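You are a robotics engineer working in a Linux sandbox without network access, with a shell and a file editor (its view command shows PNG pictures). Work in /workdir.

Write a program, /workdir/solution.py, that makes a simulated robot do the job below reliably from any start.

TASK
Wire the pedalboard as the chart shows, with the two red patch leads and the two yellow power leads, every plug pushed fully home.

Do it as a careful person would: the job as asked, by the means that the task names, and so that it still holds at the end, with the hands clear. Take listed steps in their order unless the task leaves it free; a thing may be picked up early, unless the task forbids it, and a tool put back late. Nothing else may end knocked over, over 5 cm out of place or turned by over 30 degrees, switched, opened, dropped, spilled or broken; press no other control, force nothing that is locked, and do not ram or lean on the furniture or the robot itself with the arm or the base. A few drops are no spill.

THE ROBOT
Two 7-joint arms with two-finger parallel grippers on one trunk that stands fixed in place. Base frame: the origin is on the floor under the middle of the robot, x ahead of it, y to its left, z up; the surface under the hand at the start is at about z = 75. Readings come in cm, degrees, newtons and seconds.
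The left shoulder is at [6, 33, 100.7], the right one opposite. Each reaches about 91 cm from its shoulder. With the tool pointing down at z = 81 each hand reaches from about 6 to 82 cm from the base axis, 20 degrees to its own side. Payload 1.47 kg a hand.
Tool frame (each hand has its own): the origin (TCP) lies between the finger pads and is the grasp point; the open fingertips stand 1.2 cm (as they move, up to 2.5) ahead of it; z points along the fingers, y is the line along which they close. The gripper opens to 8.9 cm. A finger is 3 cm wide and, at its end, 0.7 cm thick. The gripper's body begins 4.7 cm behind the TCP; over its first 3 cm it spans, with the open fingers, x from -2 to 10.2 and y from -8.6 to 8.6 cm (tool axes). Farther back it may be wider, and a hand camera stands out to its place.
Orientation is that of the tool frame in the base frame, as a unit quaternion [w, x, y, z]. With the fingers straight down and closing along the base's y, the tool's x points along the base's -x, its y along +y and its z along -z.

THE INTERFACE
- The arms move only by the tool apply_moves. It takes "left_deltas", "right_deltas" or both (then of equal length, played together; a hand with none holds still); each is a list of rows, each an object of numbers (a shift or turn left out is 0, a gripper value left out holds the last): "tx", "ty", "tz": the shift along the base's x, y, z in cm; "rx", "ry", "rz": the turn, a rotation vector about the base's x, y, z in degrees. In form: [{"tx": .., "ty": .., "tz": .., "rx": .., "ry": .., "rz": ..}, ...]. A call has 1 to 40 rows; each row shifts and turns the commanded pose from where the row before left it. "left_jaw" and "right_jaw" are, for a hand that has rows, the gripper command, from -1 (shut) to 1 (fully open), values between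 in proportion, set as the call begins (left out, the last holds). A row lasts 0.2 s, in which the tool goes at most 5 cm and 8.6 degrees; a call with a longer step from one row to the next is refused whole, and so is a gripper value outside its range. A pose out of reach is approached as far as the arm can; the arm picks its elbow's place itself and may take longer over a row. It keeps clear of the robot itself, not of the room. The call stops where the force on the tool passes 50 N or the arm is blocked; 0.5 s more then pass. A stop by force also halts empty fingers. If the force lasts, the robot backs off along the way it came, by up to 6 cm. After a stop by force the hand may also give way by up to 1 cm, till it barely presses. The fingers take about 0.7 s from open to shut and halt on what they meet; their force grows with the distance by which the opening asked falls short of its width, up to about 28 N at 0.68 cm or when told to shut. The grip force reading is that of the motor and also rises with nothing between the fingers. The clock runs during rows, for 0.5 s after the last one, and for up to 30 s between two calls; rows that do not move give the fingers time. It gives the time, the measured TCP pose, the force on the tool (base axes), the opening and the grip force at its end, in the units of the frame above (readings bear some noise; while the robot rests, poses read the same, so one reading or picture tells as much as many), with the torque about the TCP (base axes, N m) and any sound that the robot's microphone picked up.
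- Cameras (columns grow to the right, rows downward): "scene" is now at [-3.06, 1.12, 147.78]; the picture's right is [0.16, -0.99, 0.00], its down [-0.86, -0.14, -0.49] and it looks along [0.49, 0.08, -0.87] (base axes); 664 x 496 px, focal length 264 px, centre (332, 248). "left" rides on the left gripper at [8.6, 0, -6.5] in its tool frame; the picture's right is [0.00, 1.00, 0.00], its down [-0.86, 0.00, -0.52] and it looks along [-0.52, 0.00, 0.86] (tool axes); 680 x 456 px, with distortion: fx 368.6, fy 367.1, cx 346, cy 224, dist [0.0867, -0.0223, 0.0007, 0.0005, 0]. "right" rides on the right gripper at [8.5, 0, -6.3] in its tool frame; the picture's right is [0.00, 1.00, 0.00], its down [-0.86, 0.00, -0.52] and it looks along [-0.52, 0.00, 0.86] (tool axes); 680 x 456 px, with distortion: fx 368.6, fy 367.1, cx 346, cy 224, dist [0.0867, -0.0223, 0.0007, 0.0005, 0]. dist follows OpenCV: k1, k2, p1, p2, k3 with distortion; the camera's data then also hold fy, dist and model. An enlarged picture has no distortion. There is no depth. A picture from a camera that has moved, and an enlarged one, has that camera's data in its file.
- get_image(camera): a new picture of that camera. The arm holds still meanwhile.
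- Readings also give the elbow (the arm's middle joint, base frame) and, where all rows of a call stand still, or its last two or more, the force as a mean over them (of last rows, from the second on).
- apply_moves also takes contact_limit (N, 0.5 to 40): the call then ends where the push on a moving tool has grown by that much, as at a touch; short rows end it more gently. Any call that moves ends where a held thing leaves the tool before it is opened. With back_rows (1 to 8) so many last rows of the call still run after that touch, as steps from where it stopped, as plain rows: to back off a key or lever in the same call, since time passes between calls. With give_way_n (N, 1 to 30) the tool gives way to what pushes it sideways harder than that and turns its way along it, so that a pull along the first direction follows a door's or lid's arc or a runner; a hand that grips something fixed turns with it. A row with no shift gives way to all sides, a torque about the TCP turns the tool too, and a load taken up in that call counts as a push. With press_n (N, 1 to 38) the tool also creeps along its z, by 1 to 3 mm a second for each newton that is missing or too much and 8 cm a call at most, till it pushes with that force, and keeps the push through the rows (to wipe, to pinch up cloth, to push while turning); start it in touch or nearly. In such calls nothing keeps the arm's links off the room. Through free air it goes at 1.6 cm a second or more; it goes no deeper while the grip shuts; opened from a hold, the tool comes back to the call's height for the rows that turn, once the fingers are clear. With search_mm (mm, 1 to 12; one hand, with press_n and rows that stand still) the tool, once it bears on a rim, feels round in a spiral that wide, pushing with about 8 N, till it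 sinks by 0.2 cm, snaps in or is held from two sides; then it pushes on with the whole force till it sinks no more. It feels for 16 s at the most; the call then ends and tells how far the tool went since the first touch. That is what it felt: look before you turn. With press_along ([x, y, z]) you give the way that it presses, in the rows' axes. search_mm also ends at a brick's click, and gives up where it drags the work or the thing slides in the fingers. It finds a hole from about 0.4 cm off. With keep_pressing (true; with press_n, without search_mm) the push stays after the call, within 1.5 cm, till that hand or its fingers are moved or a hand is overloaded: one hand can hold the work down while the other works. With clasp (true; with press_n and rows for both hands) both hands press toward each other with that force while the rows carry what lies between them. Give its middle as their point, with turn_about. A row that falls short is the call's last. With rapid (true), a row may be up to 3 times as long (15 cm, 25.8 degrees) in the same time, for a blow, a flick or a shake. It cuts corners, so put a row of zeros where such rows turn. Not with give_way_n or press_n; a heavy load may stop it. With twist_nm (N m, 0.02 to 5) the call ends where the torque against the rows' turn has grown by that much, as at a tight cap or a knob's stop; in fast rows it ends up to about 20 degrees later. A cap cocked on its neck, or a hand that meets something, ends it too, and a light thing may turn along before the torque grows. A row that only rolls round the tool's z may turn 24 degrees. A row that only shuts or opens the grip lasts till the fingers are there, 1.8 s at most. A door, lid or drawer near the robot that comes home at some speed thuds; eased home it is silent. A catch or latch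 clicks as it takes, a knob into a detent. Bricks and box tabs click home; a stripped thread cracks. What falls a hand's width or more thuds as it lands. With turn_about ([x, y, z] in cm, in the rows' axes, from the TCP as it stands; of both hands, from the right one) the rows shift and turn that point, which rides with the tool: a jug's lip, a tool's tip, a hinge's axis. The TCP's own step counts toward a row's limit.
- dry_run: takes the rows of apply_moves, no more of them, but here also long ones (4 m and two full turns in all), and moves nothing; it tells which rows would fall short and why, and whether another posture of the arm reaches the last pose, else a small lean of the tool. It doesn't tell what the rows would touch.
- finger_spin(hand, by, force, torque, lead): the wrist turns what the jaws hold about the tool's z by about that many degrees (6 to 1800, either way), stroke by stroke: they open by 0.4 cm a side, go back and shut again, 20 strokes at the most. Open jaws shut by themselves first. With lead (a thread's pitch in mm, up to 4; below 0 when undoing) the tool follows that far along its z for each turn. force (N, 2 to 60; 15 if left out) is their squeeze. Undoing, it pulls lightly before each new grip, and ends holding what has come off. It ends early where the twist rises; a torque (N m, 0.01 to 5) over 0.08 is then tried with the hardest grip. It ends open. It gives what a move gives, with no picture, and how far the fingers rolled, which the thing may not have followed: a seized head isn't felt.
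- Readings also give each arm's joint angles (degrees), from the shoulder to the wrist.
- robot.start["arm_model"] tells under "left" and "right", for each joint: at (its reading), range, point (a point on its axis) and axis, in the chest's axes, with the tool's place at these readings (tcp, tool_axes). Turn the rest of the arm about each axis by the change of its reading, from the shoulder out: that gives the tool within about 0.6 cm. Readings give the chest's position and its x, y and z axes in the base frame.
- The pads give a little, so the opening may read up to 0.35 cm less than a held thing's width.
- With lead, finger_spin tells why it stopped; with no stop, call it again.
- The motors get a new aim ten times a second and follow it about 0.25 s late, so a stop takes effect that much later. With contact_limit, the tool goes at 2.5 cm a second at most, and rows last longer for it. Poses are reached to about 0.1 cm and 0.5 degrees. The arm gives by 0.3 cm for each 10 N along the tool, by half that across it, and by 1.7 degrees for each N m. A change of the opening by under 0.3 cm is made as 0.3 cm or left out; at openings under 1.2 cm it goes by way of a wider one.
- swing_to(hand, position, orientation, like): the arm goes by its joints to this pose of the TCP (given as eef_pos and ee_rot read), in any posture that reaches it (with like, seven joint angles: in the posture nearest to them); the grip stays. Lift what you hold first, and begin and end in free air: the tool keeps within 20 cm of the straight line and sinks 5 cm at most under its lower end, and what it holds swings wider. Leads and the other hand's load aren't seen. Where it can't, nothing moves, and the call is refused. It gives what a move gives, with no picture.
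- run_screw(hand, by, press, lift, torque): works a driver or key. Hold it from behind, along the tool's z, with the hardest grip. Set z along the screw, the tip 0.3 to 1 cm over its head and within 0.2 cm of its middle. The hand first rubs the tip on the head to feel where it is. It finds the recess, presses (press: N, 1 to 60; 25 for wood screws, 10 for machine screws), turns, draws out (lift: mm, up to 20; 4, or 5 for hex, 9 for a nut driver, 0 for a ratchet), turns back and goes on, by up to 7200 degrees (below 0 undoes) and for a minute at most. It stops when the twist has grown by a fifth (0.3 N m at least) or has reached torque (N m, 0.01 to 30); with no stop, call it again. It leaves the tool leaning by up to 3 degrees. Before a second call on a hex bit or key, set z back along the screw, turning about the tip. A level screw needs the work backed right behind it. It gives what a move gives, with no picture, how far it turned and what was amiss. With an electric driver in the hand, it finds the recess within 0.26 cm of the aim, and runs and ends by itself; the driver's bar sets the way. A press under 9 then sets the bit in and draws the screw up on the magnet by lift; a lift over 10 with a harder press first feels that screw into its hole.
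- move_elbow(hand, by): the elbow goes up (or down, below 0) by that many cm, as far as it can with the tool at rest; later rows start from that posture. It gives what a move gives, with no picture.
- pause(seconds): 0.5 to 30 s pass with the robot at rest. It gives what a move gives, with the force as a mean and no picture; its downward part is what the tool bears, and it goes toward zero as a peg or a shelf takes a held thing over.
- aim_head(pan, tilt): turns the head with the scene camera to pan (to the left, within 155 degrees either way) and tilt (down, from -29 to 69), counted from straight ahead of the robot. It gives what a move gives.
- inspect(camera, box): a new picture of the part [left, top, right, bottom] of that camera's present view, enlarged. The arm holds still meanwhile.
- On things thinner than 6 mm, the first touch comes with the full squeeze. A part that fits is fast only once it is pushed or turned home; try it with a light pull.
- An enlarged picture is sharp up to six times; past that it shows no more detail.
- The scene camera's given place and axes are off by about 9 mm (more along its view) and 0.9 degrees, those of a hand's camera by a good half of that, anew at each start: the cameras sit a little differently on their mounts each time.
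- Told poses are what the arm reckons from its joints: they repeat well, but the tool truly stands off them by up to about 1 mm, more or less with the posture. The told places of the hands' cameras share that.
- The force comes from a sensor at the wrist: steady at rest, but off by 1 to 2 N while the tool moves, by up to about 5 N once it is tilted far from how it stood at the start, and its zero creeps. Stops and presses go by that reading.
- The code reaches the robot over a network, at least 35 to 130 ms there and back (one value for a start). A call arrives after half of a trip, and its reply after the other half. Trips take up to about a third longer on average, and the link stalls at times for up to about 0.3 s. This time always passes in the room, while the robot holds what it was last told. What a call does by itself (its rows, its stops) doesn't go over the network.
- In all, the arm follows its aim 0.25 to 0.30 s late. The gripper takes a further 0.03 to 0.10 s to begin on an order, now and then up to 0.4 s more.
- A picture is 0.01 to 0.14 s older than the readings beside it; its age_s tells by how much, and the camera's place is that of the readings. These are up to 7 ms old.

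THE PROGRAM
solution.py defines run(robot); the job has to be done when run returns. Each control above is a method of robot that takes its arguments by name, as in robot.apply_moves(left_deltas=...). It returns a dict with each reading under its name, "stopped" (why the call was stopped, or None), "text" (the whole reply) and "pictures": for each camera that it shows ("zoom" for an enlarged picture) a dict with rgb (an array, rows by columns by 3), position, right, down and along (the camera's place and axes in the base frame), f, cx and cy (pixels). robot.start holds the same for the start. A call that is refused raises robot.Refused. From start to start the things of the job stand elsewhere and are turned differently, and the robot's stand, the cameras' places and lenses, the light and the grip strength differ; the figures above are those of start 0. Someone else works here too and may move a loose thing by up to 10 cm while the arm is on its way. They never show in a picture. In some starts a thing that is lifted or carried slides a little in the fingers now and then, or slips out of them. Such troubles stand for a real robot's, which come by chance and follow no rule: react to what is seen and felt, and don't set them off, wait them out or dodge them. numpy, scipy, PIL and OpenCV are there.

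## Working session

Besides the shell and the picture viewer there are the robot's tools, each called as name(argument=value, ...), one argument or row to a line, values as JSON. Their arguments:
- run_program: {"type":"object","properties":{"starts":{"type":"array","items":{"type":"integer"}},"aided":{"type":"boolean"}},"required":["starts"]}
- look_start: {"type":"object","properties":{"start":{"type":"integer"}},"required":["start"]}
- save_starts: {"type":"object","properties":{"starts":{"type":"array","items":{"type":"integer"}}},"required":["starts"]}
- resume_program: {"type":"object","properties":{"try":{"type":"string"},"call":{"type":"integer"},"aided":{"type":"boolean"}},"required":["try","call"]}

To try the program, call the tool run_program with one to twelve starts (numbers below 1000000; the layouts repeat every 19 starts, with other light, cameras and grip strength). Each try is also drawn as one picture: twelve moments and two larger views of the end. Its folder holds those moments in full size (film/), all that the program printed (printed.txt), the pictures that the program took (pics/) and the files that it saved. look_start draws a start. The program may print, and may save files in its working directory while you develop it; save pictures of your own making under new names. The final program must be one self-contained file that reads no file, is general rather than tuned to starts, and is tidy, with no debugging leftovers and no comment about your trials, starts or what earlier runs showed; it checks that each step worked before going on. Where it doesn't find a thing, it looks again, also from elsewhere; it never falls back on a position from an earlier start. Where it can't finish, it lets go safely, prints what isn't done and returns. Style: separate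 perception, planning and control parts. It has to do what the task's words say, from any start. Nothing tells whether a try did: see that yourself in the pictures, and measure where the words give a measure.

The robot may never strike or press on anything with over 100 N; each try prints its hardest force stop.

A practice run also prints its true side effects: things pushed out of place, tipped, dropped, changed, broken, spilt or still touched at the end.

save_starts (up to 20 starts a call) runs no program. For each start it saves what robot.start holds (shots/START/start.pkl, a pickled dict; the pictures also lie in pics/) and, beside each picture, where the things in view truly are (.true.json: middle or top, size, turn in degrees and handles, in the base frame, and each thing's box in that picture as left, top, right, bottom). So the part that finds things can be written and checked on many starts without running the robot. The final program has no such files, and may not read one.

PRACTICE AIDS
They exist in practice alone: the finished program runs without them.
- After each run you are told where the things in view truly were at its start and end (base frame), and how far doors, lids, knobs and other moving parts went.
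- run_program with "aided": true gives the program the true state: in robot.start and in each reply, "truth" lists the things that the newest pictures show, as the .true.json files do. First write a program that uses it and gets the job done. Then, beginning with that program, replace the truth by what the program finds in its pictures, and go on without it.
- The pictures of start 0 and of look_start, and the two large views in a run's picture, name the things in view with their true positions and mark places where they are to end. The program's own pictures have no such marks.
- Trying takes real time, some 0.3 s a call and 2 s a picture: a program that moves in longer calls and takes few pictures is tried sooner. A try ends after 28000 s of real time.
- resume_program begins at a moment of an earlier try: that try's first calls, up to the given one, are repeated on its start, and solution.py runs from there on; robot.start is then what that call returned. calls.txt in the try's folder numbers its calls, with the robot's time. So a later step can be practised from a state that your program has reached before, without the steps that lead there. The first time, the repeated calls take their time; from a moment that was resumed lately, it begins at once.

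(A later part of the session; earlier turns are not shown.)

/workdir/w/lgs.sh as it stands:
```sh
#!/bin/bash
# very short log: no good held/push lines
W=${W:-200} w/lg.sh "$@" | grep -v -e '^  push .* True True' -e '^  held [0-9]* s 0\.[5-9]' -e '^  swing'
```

View /workdir/w/t.png

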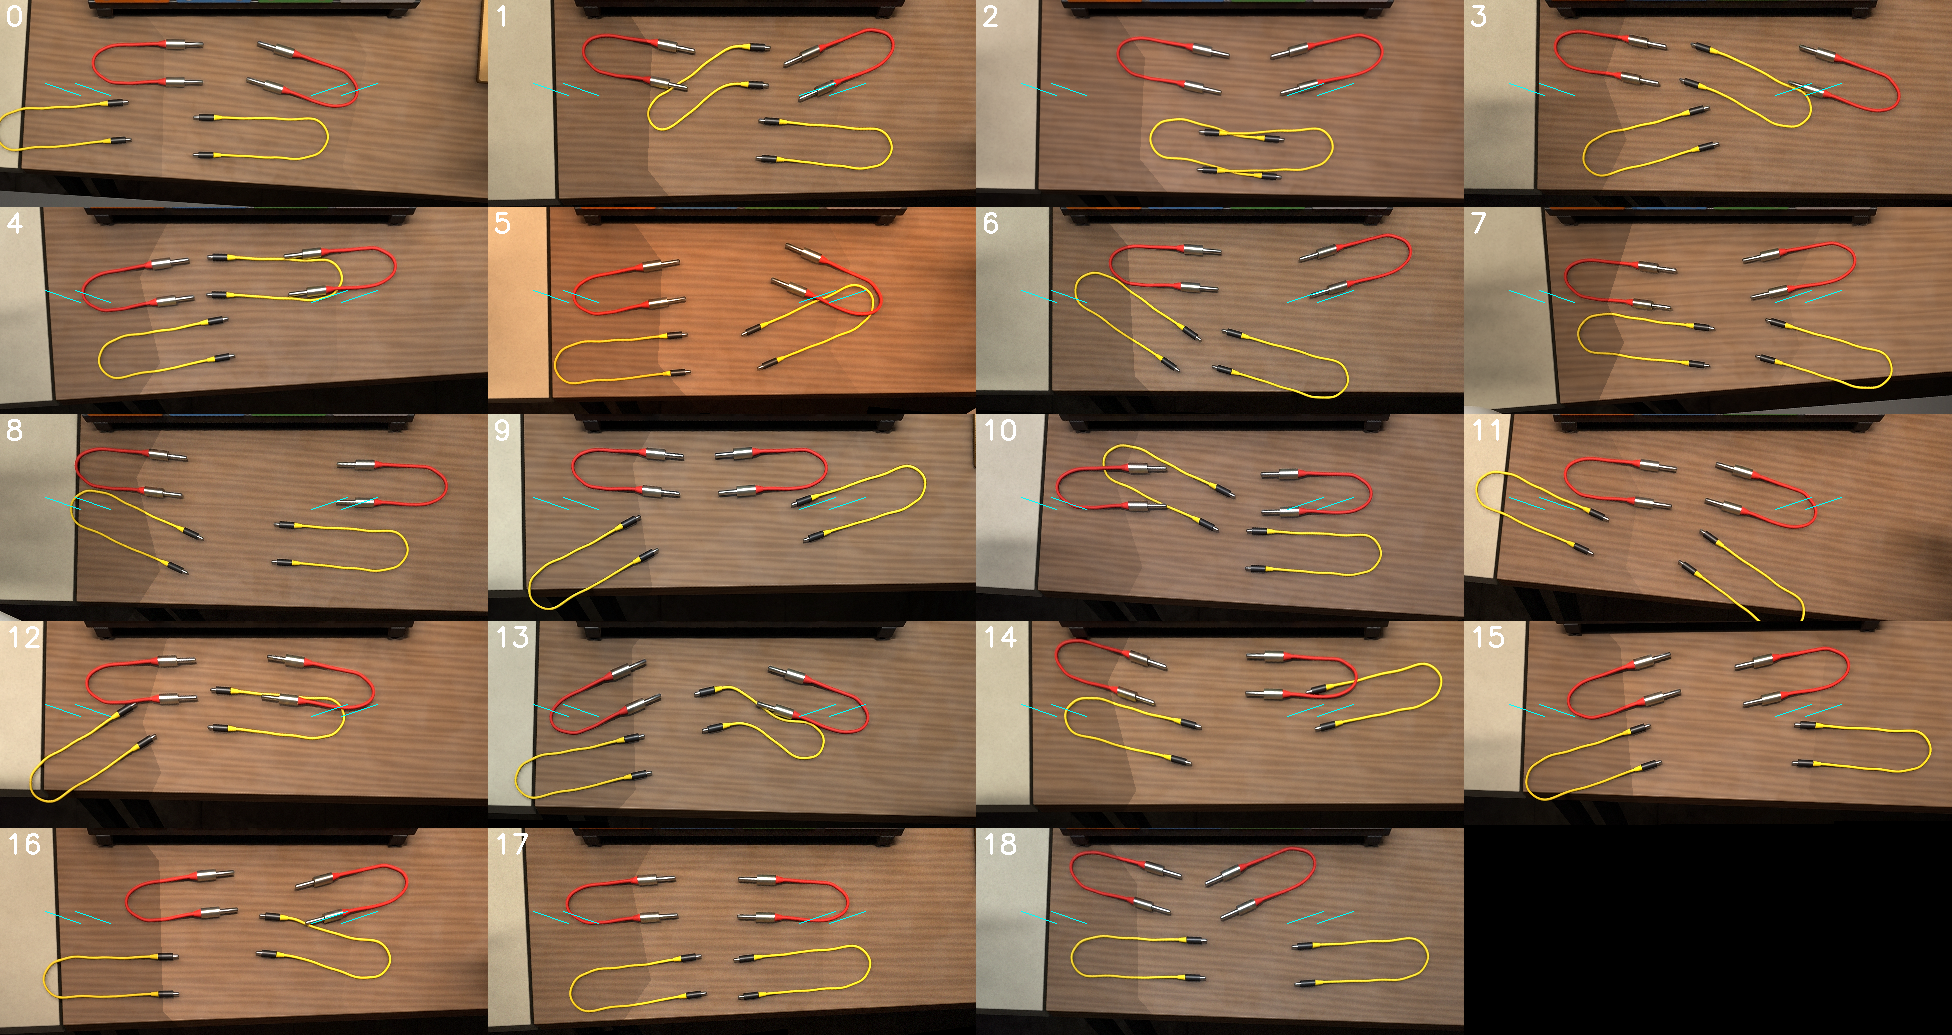

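```bash
cd /workdir && ls w | tr '\n' ' '; echo; cat w/lg.sh; W=230 w/lgs.sh runs/022_start155 runs/022_start168 runs/022_start153; cat w/res*.py 2>/dev/null | head -60; python3 -c "import mujoco" 2>&1 | tail -1
```

```text
after_reds.sh cal.py cal19.pkl cal2.py cal3.py cam.py coarse.py collect.py crops.py data.py debug.py det.py exp1.py h1.py h2.py h3.py kin.py lay.png lay.py lg.sh lgs.sh lib0.py lib1.py m0.png m1.png m2.png m3.png m4.png mont.py p1.py p2.py p3.py rest.py s1.py s2.py s3.py sim.py src_018 src_020 src_021 src_022 src_old t.png t1.py t2.png t2.py t3.py t4.py t5.py t6.py t7.py t8.py t9.py t_left.png t_right.png tile.py 
#!/bin/bash
# short log
for d in "$@"; do echo "=== $d"; grep -v -e '    carry' -e '    park' -e 'stops so far' -e '^CAL' -e '  close (' -e '^  \[[0-9]*\] \[.stopped' $d/log.txt | sed -e 's/ call [0-9]* t [0-9.]* board [-0-9. ]*\[/ [/' -e "s/'//g" -e 's/ | .*//' -e 's/; the commanded pose.*//' -e 's/ {.*//' -e 's/r:fuzz OUT-chorus IN, /R1 /' -e 's/r:chorus OUT-delay IN, /R2 /' -e 's/y:delay DC-supply 12V/Y1/' -e 's/y:chorus DC-supply 9V/Y2/' -e 's/the force on the tool changed by as much as was asked.*/TOUCH/' | uniq | cut -c1-${W:-170}; done
=== runs/022_start155
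SURVEY 1 [r:(9.3,14.8,-103)-(3.3,13.6,-102), r:(6.3,-19.2,74)-(12.0,-17.4,72), y:(20.8,2.4,-78)-(15.0,3.9,-77), y:(10.7,2.6,74)-(4.9,0.7,73)]
  TROUBLE 44 stopped in row 11 (left hand): TOUCH
SURVEY 2 [r:(9.3,14.8,-103)-(3.3,13.6,-101), r:(6.3,-19.2,74)-(12.0,-17.4,72), y:(20.8,2.4,-78)-(15.0,3.9,-77), y:(10.7,2.6,74)-(4.9,0.7,72)]
STEP r (9.3,14.8,-103) left -102/2.8 -> chorus IN  @(12.0,29.0)  c0.4
SURVEY 3 [r:chorus IN-(12.2,22.5,72), r:(6.3,-19.2,74)-(12.0,-17.4,72), y:(20.8,2.4,-79)-(15.0,3.9,-77), y:(10.7,2.5,73)-(4.9,0.7,73)]
STEP r (12.2,22.5,72) left 73/2.8 -> fuzz OUT    c0.7
SURVEY 4 [R1 r:(12.0,-17.4,72)-(6.3,-19.2,73), y:(20.8,2.4,-79)-(15.0,3.9,-77), y:(10.7,2.5,73)-(4.9,0.7,72)]
STEP r (12.0,-17.4,72)^ left 73/2.8 -> chorus OUT  @(12.0,-16.6)  c7.9
SURVEY 5 [R1 r:chorus OUT-(12.2,-13.6,-75), y:(20.8,2.4,-78)-(15.0,3.9,-77), y:(4.9,0.7,72)-(10.6,2.6,76)]
STEP r (12.2,-13.6,-75)^ left -74/2.8 -> delay IN    c2.8
SURVEY 6 [R1 R2 y:(20.8,2.4,-78)-(15.0,3.9,-76), y:(10.6,2.6,73)-(4.9,0.7,71)]
STEP y cable(8.0,-6.8) right 64/1.9 -> delay DC+supply 12V (20.0,-30.0) @(15.5,-11.2) via (19.6,-6.8)LOW c13.6
  TROUBLE 219 a hand has lost its hold
  PUTDOWN [right] [0.04]
SURVEY 7 [R1 R2 y:(20.8,2.4,-79)-(18.8,3.6,-99), y:(17.6,-8.0,70)-(15.4,-33.1,-16)]
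STEP y (15.4,-33.1,-16) right -15/2.4 -> delay DC+supply 12V (12.0,-38.0) @(16.9,-10.4) via (14.8,-33.2) c0.2
SURVEY 8 [R1 R2 y:(20.8,2.4,-79)-(18.8,3.6,-99), y:(17.3,-8.6,90)]
  far (17.3,-8.6,90) spot (16.9,-10.4) hand (12.1,-38.0) trail 30.5 [left 91/2.4 c0.5, left -88/2.4 c4.0]
  held 6 s 0.49 dtip [ 0.1  -0.04] pitch -0.6 off [-2. 12.] w 0.96 truth-prior [-0.06 -0.    0.03] tilt 90 yaw 0
SURVEY 9 [R1 R2 Y1, y:(20.8,2.4,-79)-(18.8,3.6,-99)]
STEP y cable(18.2,6.9) left -94/1.9 -> chorus DC+supply 9V (14.0,26.0) @(20.4,2.8) via (18.2,6.9) c8.1
SURVEY 10 [R1 R2 Y1, y:(21.2,2.1,-93)]
  far (21.2,2.1,-93) spot (20.4,2.8) hand (14.0,26.1) trail 25.6 [right -93/2.4 c0.5, right 86/2.4 c4.0]
  LAYOVER (22.0,6.0)
SURVEY 11 [R1 R2 Y1, y:(7.4,-4.8,10)]
  far (7.4,-4.8,10) spot (22.0,6.0) hand (22.0,-22.0) trail 23.0 [left -168/1.5 c9.8]
SURVEY 12 [R1 R2 Y1]
  far None spot (8.0,-12.1) hand (9.9,-40.0) None None
SURVEY 13 [R1 R2 Y1, y:(10.5,-8.6,58)]
  far (10.5,-8.6,58) spot (8.8,-15.5) hand (18.0,-41.9) trail 34.8 []
SURVEY 14 [R1 R2 Y1, y:(21.9,-17.5,67)]
  far (21.9,-17.5,67) spot (14.0,-21.9) hand (24.0,-48.0) trail 31.1 [left 68/2.4 c0.0, left -111/2.4 c4.0]
SURVEY 15 [R1 R2 Y2, Y1]
END real 1123 s
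=== runs/022_start168
SURVEY 1 [r:(10.8,7.9,-85)-(4.7,8.5,-84), r:(4.9,-13.0,106)-(10.7,-14.6,104), y:(23.6,14.7,-92)-(17.6,14.8,-92), y:(17.3,-4.1,87)-(11.3,-4.7,88)]
  TROUBLE 41 stopped in row 10 (left hand): TOUCH
SURVEY 2 [r:(10.8,7.9,-85)-(4.7,8.5,-84), r:(4.9,-13.0,106)-(10.7,-14.6,104), y:(23.6,14.7,-92)-(17.6,14.8,-92), y:(11.3,-4.7,87)-(17.3,-4.1,87)]
STEP r (10.8,7.9,-85) left -87/2.8 -> chorus IN  @(12.0,29.0)  c0.5
SURVEY 3 [r:chorus IN-(12.3,22.3,71), r:(4.9,-13.0,106)-(10.7,-14.6,104), y:(23.6,14.7,-92)-(20.6,15.1,-108), y:(11.3,-4.7,87)-(17.3,-4.1,87)]
STEP r (12.3,22.3,71) left 69/2.8 -> fuzz OUT    c0.6
SURVEY 4 [R1 r:(4.9,-13.0,106)-(10.7,-14.6,104), y:(23.6,14.7,-92)-(20.6,15.1,-108), y:(11.3,-4.7,87)-(17.3,-4.1,88)]
STEP r (10.7,-14.6,104)^ right 102/2.8 -> chorus OUT  @(12.0,-16.6)  c9.2
SURVEY 5 [R1 r:chorus OUT-(12.4,-11.4,-62), y:(20.6,15.1,-107)-(23.6,14.7,-92), y:(11.3,-4.7,87)-(17.3,-4.1,88)]
STEP r (12.4,-11.4,-62)^ right -65/2.8 -> delay IN    c5.7
  TROUBLE 202 stopped in row 1 (right hand): the held thing left the tool
  PUTDOWN [right] [0.0]
  trace -0.57:-0/0 -0.29:-0/0 0.03:0/0 0.31:0/0 0.62:0/1 0.94:1/1 1.09:4/2 1.23:6/2 1.62:3/0 1.77:6/1 1.84:10/2 1.97:13/3 2.02:15/3 2.03:16/0 2.43:10/2 3.26:1/2
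SURVEY 6 [R1 R2 y:(23.6,14.7,-92)-(20.6,15.1,-108), y:(17.3,-4.1,87)-(13.6,-4.4,102)]
STEP r delay IN right -2/2.4 -> delay IN   RESEAT c-20.0
SURVEY 7 [R1 R2 y:(23.6,14.7,-92)-(20.6,15.1,-108), y:(17.3,-4.1,88)-(13.6,-4.4,102)]
STEP y (17.3,-4.1,88) right -94/2.1 -> delay DC+supply 12V (22.0,-38.0) @(15.5,-10.8) via (17.4,-3.5) c6.3
SURVEY 8 [R1 R2 y:(23.6,14.7,-92)-(20.6,15.1,-108), y:(13.2,-10.5,96)]
  far (13.2,-10.5,96) spot (15.5,-10.8) hand (22.1,-37.9) trail 29.3 [left 94/2.4 c0.7, left -85/2.4 c4.7]
  LAYOVER (13.0,-21.0)
SURVEY 9 [R1 R2 y:(23.6,14.7,-92)-(20.6,15.1,-108), y:(12.9,-21.8,-118)]
  far (12.9,-21.8,-118) spot (13.0,-21.0) hand (13.0,7.0) trail 29.4 [right -120/2.4 c2.5, right 59/2.4 c4.0]
SURVEY 10 [R1 R2 Y1, y:(23.6,14.7,-92)-(20.6,15.1,-108)]
STEP y (20.6,15.1,-108) left -110/2.1 -> chorus DC+supply 9V (10.0,40.0) @(23.0,15.2) via (20.6,14.5) c2.0
SURVEY 11 [R1 R2 Y1, y:(23.8,14.6,-108)]
  far (23.8,14.6,-108) spot (23.0,15.2) hand (9.9,40.0) trail 29.5 [right -110/2.4 c1.6, right 69/2.4 c4.0]
SURVEY 12 [R1 R2 Y2, Y1]
END real 1056 s
=== runs/022_start153
SURVEY 1 [r:(10.5,-15.3,115)-(4.9,-12.9,114), r:(9.9,14.1,-103)-(4.0,12.9,-101), y:(22.4,-6.1,89)-(16.4,-6.5,88), y:(4.5,-1.9,-95)-(10.5,-1.6,-96)]
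  TROUBLE 41 stopped in row 11 (left hand): TOUCH
SURVEY 2 [r:(10.5,-15.3,115)-(4.9,-12.9,114), r:(9.9,14.1,-103)-(4.0,12.9,-101), y:(22.4,-6.0,89)-(16.4,-6.5,88), y:(4.5,-1.9,-95)-(10.5,-1.6,-96)]
STEP r (10.5,-15.3,115) right 114/2.8 -> chorus OUT  @(12.0,-16.6)  c1.2
SURVEY 3 [r:chorus OUT-(12.0,-10.0,-71), r:(9.9,14.1,-103)-(4.0,12.9,-102), y:(22.4,-6.1,89)-(16.4,-6.5,89), y:(4.5,-1.9,-96)-(10.5,-1.6,-96)]
STEP r (12.0,-10.0,-71) right -72/2.8 -> delay IN    c0.6
SURVEY 4 [R2 r:(9.9,14.1,-103)-(4.0,12.9,-101), y:(22.4,-6.1,89)-(16.4,-6.5,89), y:(4.4,-1.9,-96)-(10.4,-1.6,-95)]
STEP r (9.9,14.1,-103)^ left -104/2.8 -> chorus IN  @(12.0,29.0)  c2.5
SURVEY 5 [r:chorus IN-(12.1,22.6,71), R2 y:(22.4,-6.1,89)-(16.4,-6.5,89), y:(4.4,-1.9,-96)-(10.4,-1.6,-96)]
STEP r (12.1,22.6,71) left 70/2.8 -> fuzz OUT    c0.6
SURVEY 6 [R1 R2 y:(22.4,-6.0,89)-(16.4,-6.5,89), y:(4.5,-1.9,-95)-(10.4,-1.6,-95)]
STEP y (16.4,-6.5,89) right 88/2.4 -> delay DC+supply 12V (20.0,-34.0) @(22.4,-6.1) via (16.4,-5.9) c0.8
SURVEY 7 [R1 R2 y:(4.5,-1.9,-95)-(10.4,-1.6,-95), y:(23.3,-5.8,91)]
  far (23.3,-5.8,91) spot (22.4,-6.1) hand (20.0,-34.1) trail 29.0 [left 90/2.4 c0.4, left -89/2.4 c4.0]
SURVEY 8 [R1 R2 Y1, y:(4.5,-1.9,-95)-(10.5,-1.6,-95)]
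STEP y cable(13.1,5.5) left 131/1.9 -> chorus DC+supply 9V (22.0,40.0) @(16.6,20.9) via (19.4,5.5)LOW c18.0
  TROUBLE 286 a hand has lost its hold
  PUTDOWN [left] [0.16]
  TROUBLE 287 stopped in row 18 (left hand): the held thing left the tool
SURVEY 9 [R1 R2 Y1, y:(17.1,19.0,-80)-(27.7,36.0,105)]
STEP y (17.1,19.0,-80) right -81/2.4 -> chorus DC+supply 9V (18.0,-6.0) @(23.6,21.4) via (17.1,18.4) c1.4
SURVEY 10 [R1 R2 Y1, y:(22.9,21.9,80)-(27.8,10.4,-101)]
  far (22.9,21.9,80) spot (23.6,21.4) hand (18.0,-5.9) trail 28.8 [left 79/2.4 c0.1, left -100/2.4 c4.0]
SURVEY 11 [R1 R2 Y2, Y1]
END real 996 s
import sys,re,glob
# laying results: spot -> rest
for d in sys.argv[2:]:
    L=[l for l in open(d+'/log.txt') if l.startswith(('STEP','SURVEY','  TROUBLE'))]
    for i,l in enumerate(L):
        m=re.match(r'STEP %s (.*?) -> (.*?) @(\S+)\s+(\w+) (\S+)'%sys.argv[1],l)
        if m and i+1<len(L):
            n=L[i+1]
            r=re.search(r"'%s:%s-?([^']*)'"%(sys.argv[1],m[2]),n)
            print(d[-7:],n.split()[1] if n.startswith('SURVEY') else '',m[1],'>',m[2],m[3],m[4][0],m[5],'=>',r[1] if r else n[:60].strip())
```

```bash
cd /workdir && wc -l w/sim.py w/exp1.py; head -50 w/sim.py; cat w/after_reds.sh; head -40 w/exp1.py; head -30 runs/022_start155/calls.txt | cut -c1-200; grep SURVEY runs/022_start1{53,55,56,60,62,64,65,68,54}/log.txt | grep -e "r:fuzz OUT-chorus IN', 'r:chorus OUT-delay IN" | awk '{print $1,$2,$4}' | awk -F: '!s[$1]++'
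```

```text
  58 w/sim.py
  30 w/exp1.py
  88 total
"""My own rough model of a springy lead, in the board frame (x=-u, y=v, z=h), for trying out ways."""
import numpy as np, mujoco, cv2
from scipy.spatial.transform import Rotation as R
def build(EI=1e-4,mp=0.006,w=0.014,mu=0.6,curl=1,N=20,L=.376,GJ=0.8):
    # plug 1 at origin pointing +x (TCP on its barrel); cable goes -x, bends to +y*curl
    r=.03;leg=(L-np.pi*r)/2;s=np.linspace(0,L,N+1)
    def P(s):
        if s<leg: return np.array([-s,0,0])
        if s<leg+np.pi*r: a=(s-leg)/r;return np.array([-leg-r*np.sin(a),curl*r*(1-np.cos(a)),0])
        return np.array([-(L-s),curl*2*r,0])
    pts=np.array([P(x) for x in s])+[-.018,0,0];ds=L/N;k=EI/ds
    x=f'<body name="p1" pos="0 0 0.005"><freejoint/><geom type="capsule" fromto="-.012 0 0 .02 0 0" size=".004" mass=".02" contype="0" conaffinity="0"/>'
    prev=np.zeros(3)
    for i in range(N):
        d=pts[i+1]-pts[i]
        x+=f'<body name="c{i}" pos="{" ".join(map(str,pts[i]-prev))}"><joint type="ball" stiffness="{k}" damping="{k*.03}" armature="2e-7"/><geom type="capsule" fromto="0 0 0 {d[0]} {d[1]} 0" size=".0017" mass="{w*ds}"/>'
        prev=pts[i]
    x+=f'<body name="p2" pos="{" ".join(map(str,pts[N]-prev))}"><geom type="capsule" fromto=".016 0 0 .032 0 0" size=".005" mass="{mp*.85}"/><geom type="capsule" fromto=".003 0 0 .043 0 0" size=".00275" mass="{mp*.15}"/></body>'+'</body>'*(N+1)
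    return mujoco.MjModel.from_xml_string(f'''<mujoco><option timestep=".002" integrator="implicitfast" cone="elliptic" impratio="3"/>
<default><geom friction="{mu} .005 .0001" solref=".006 1"/></default><worldbody>
<geom type="box" size=".25 .8 .05" pos="-.02 0 -.05"/><geom type="box" size=".06 .254 .03" pos=".06 0 .05"/>
<geom type="capsule" fromto="0 .148 .054 -.15 .148 .03" size=".003"/><geom type="capsule" fromto="0 .10 .054 -.15 .10 .03" size=".003"/><geom type="capsule" fromto="-.15 .148 .03 -.15 .10 .03" size=".003"/>
<geom type="capsule" fromto="0 .024 .054 -.15 .024 .03" size=".003"/><geom type="capsule" fromto="0 -.024 .054 -.15 -.024 .03" size=".003"/><geom type="capsule" fromto="-.15 .024 .03 -.15 -.024 .03" size=".003"/>
<body name="hand" mocap="true" pos="0 0 .005"/>{x}</worldbody><equality><weld body1="hand" body2="p1" solref=".005 1"/></equality></mujoco>''')
class Lead:
    def __init__(s,u,v,yaw,**k):
        s.m=build(**k);s.d=mujoco.MjData(s.m);s.p=np.array([u,v,2.62,yaw],float);s.set(s.p)
        s.d.qpos[:3]=s.d.mocap_pos[0];s.d.qpos[3:7]=s.d.mocap_quat[0];mujoco.mj_step(s.m,s.d,150);s.log=[]
    def set(s,p):
        s.d.mocap_pos[0]=[-p[0]/100,p[1]/100,(p[2]-2.12)/100];a=np.radians(p[3])/2;s.d.mocap_quat[0]=[np.cos(a),0,0,np.sin(a)]
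    def go(s,*way,speed=8):
        for q in way:
            q=np.array(q,float);T=max(np.linalg.norm((q-s.p)[:3])/speed,abs(q[3]-s.p[3])/60,.1);n=int(T/.01)
            for i in range(n): s.set(s.p+(q-s.p)*(i+1)/n);mujoco.mj_step(s.m,s.d,5)
            s.p=q;s.log.append(s.shape())
        mujoco.mj_step(s.m,s.d,200);return s.plug()
    def shape(s):
        b=s.d.body('p2');return np.r_[s.d.xpos[2:],[b.xpos+b.xmat.reshape(3,3)[:,0]*.046]]*[-100,100,100]
    def plug(s):
        b=s.d.body('p2');a=b.xmat.reshape(3,3)[:,0];c=(b.xpos+a*.023)*100
        return np.array([-c[0],c[1],c[2],np.degrees(np.arctan2(a[1],a[0])),np.degrees(np.arccos(-a[2]))])
def draw(shapes,k=4):
    im=np.full((36*k,84*k,3),40,np.uint8);px=lambda P:np.c_[(42-P[:,1])*k,(P[:,0]+3)*k].astype(np.int32)
    cv2.rectangle(im,(int(16.6*k),0),(int(67.4*k),3*k),(90,90,90),-1);cv2.line(im,(0,30*k),(84*k,30*k),(90,90,90));cv2.rectangle(im,(0,0),(84*k-1,36*k-1),(0,0,0))
    for v in (12.4,0): cv2.rectangle(im,(int((39.6-v)*k),3*k),(int((44.4-v)*k),18*k),(150,40,40))
    for P in shapes: cv2.polylines(im,[px(P)],False,(230,220,60),1,cv2.LINE_AA);cv2.polylines(im,[px(P[-2:])],False,(90,160,255),2)
    return im
if __name__=='__main__':
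    import time;np.set_printoptions(precision=0,suppress=True)
    for EI in (.5e-4,1e-4,2e-4):
#!/bin/bash
# survey files of the first survey with both reds in
for d in "$@"; do n=$(grep "^SURVEY" $d/log.txt | grep "fuzz OUT-chorus IN" | grep "chorus OUT-delay IN" | head -1 | awk '{printf "%02d",$2}'); [ -n "$n" ] && echo $d/sv$n.pkl; done


def _other(job, hand, held):
    T = [t for t in job.arms.reading.get("truth") or [] if t["name"] == "power plug"]
    w = job.arms.pose(hand).place(held); b = job.eyes.board
    T = [t for t in T if np.linalg.norm(np.array(t["centre"]) - w.neck) > 2.5 and all(np.linalg.norm(np.array(t["centre"]) - q) > 2.0 for q in _S["fixed"])]
    return " ".join("(%.1f,%.1f,%.1f y%d t%s)" % (*b.local(np.array(t["centre"])), wrap(t["yaw"] + 90 - b.yaw), t.get("tilt")) for t in T) or "?"
_adv = Job.advance
def _advance(self):
    if len(self.snapped) < 4: return _adv(self)
    s = self.eyes.survey(self.known); b = s.board; rng = np.random.default_rng(int(b.x * 1000))
    ys = sorted([l for l in s.leads if l.kind is POWER], key=lambda l: b.local(l.cable.mean(0))[1]); lead = ys[0]
    _S["fixed"] = [p.at(1.1) for p in ys[1].plugs]
    want = 1 if rng.random() < .5 else -1
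    opts = [(g.cost + 10 * (np.sign(winding(lead, p)) != want) + 5 * (plug_in_hand(p, g.pose).axis[0] < 0) + 3 * (g.hand == "left"), k, p, g) for p in lead.plugs for k, g in enumerate(plug_grasps(s, lead, p))]
    _, _, p, g = min(opts, key=lambda o: o[0]); curl = np.sign(winding(lead, p)); hand = g.hand
    held = self.take(Step(lead, p, g, [], 0)); _S.pop("held"); arms = self.arms
    socket = "supply 9V" if curl > 0 else "delay DC"; v0 = SOCKETS[socket][0]
    aimed = aimed_pose(b, socket, held, EASY_YAW[hand], STAND_OFF)
    V = list(itertools.product((60, 90, 120), (8, 13), (15, 21))); rng.shuffle(V)
    for yaw, u, dv in V + V[:4]:
        top = Pose(b.at(u, v0 + curl * dv, 38), aimed.yaw + curl * yaw); out = []
        try:
            for way in ([arms.pose(hand).at_height(b.table + 24), top], [top.at_height(b.table + 12)], [aimed.shifted(3 * UP), aimed, aimed.shifted(2.4 * b.inward)]):
                arms.carry(hand, *way); arms.reading = arms.robot.get_image(camera="scene") | {k: v for k, v in arms.reading.items() if k not in ("truth", "pictures")}; out.append(_other(self, hand, held))
            arms.carry(hand, aimed)
        except Trouble: pass
        L("EXP", curl, v0, yaw, u, dv, "|", " | ".join(out))
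    return []
Job.advance = _advance
1 3.9 s apply_moves
2 7.8 s apply_moves
3 7.9 s get_image
4 8.0 s inspect
5 8.2 s inspect
6 8.4 s inspect
7 13.6 s apply_moves
8 13.7 s get_image
9 17.7 s apply_moves
10 17.9 s get_image
11 20.1 s apply_moves
12 20.2 s get_image
13 22.7 s apply_moves
14 22.8 s get_image
15 24.5 s apply_moves
16 24.6 s get_image
17 26.9 s apply_moves
18 27.0 s get_image
19 31.1 s apply_moves
20 35.6 s apply_moves
21 35.7 s get_image
22 39.7 s apply_moves
23 39.8 s get_image
24 42.1 s apply_moves
25 42.3 s get_image
26 44.7 s apply_moves
27 44.8 s get_image
28 46.7 s apply_moves
29 46.8 s get_image
30 49.1 s apply_moves
runs/022_start153/log.txt:SURVEY 6 211
runs/022_start155/log.txt:SURVEY 6 211
runs/022_start156/log.txt:SURVEY 6 208
runs/022_start160/log.txt:SURVEY 8 229
runs/022_start162/log.txt:SURVEY 6 209
runs/022_start164/log.txt:SURVEY 7 223
runs/022_start165/log.txt:SURVEY 6 213
runs/022_start168/log.txt:SURVEY 6 211
runs/022_start154/log.txt:SURVEY 6 214
```

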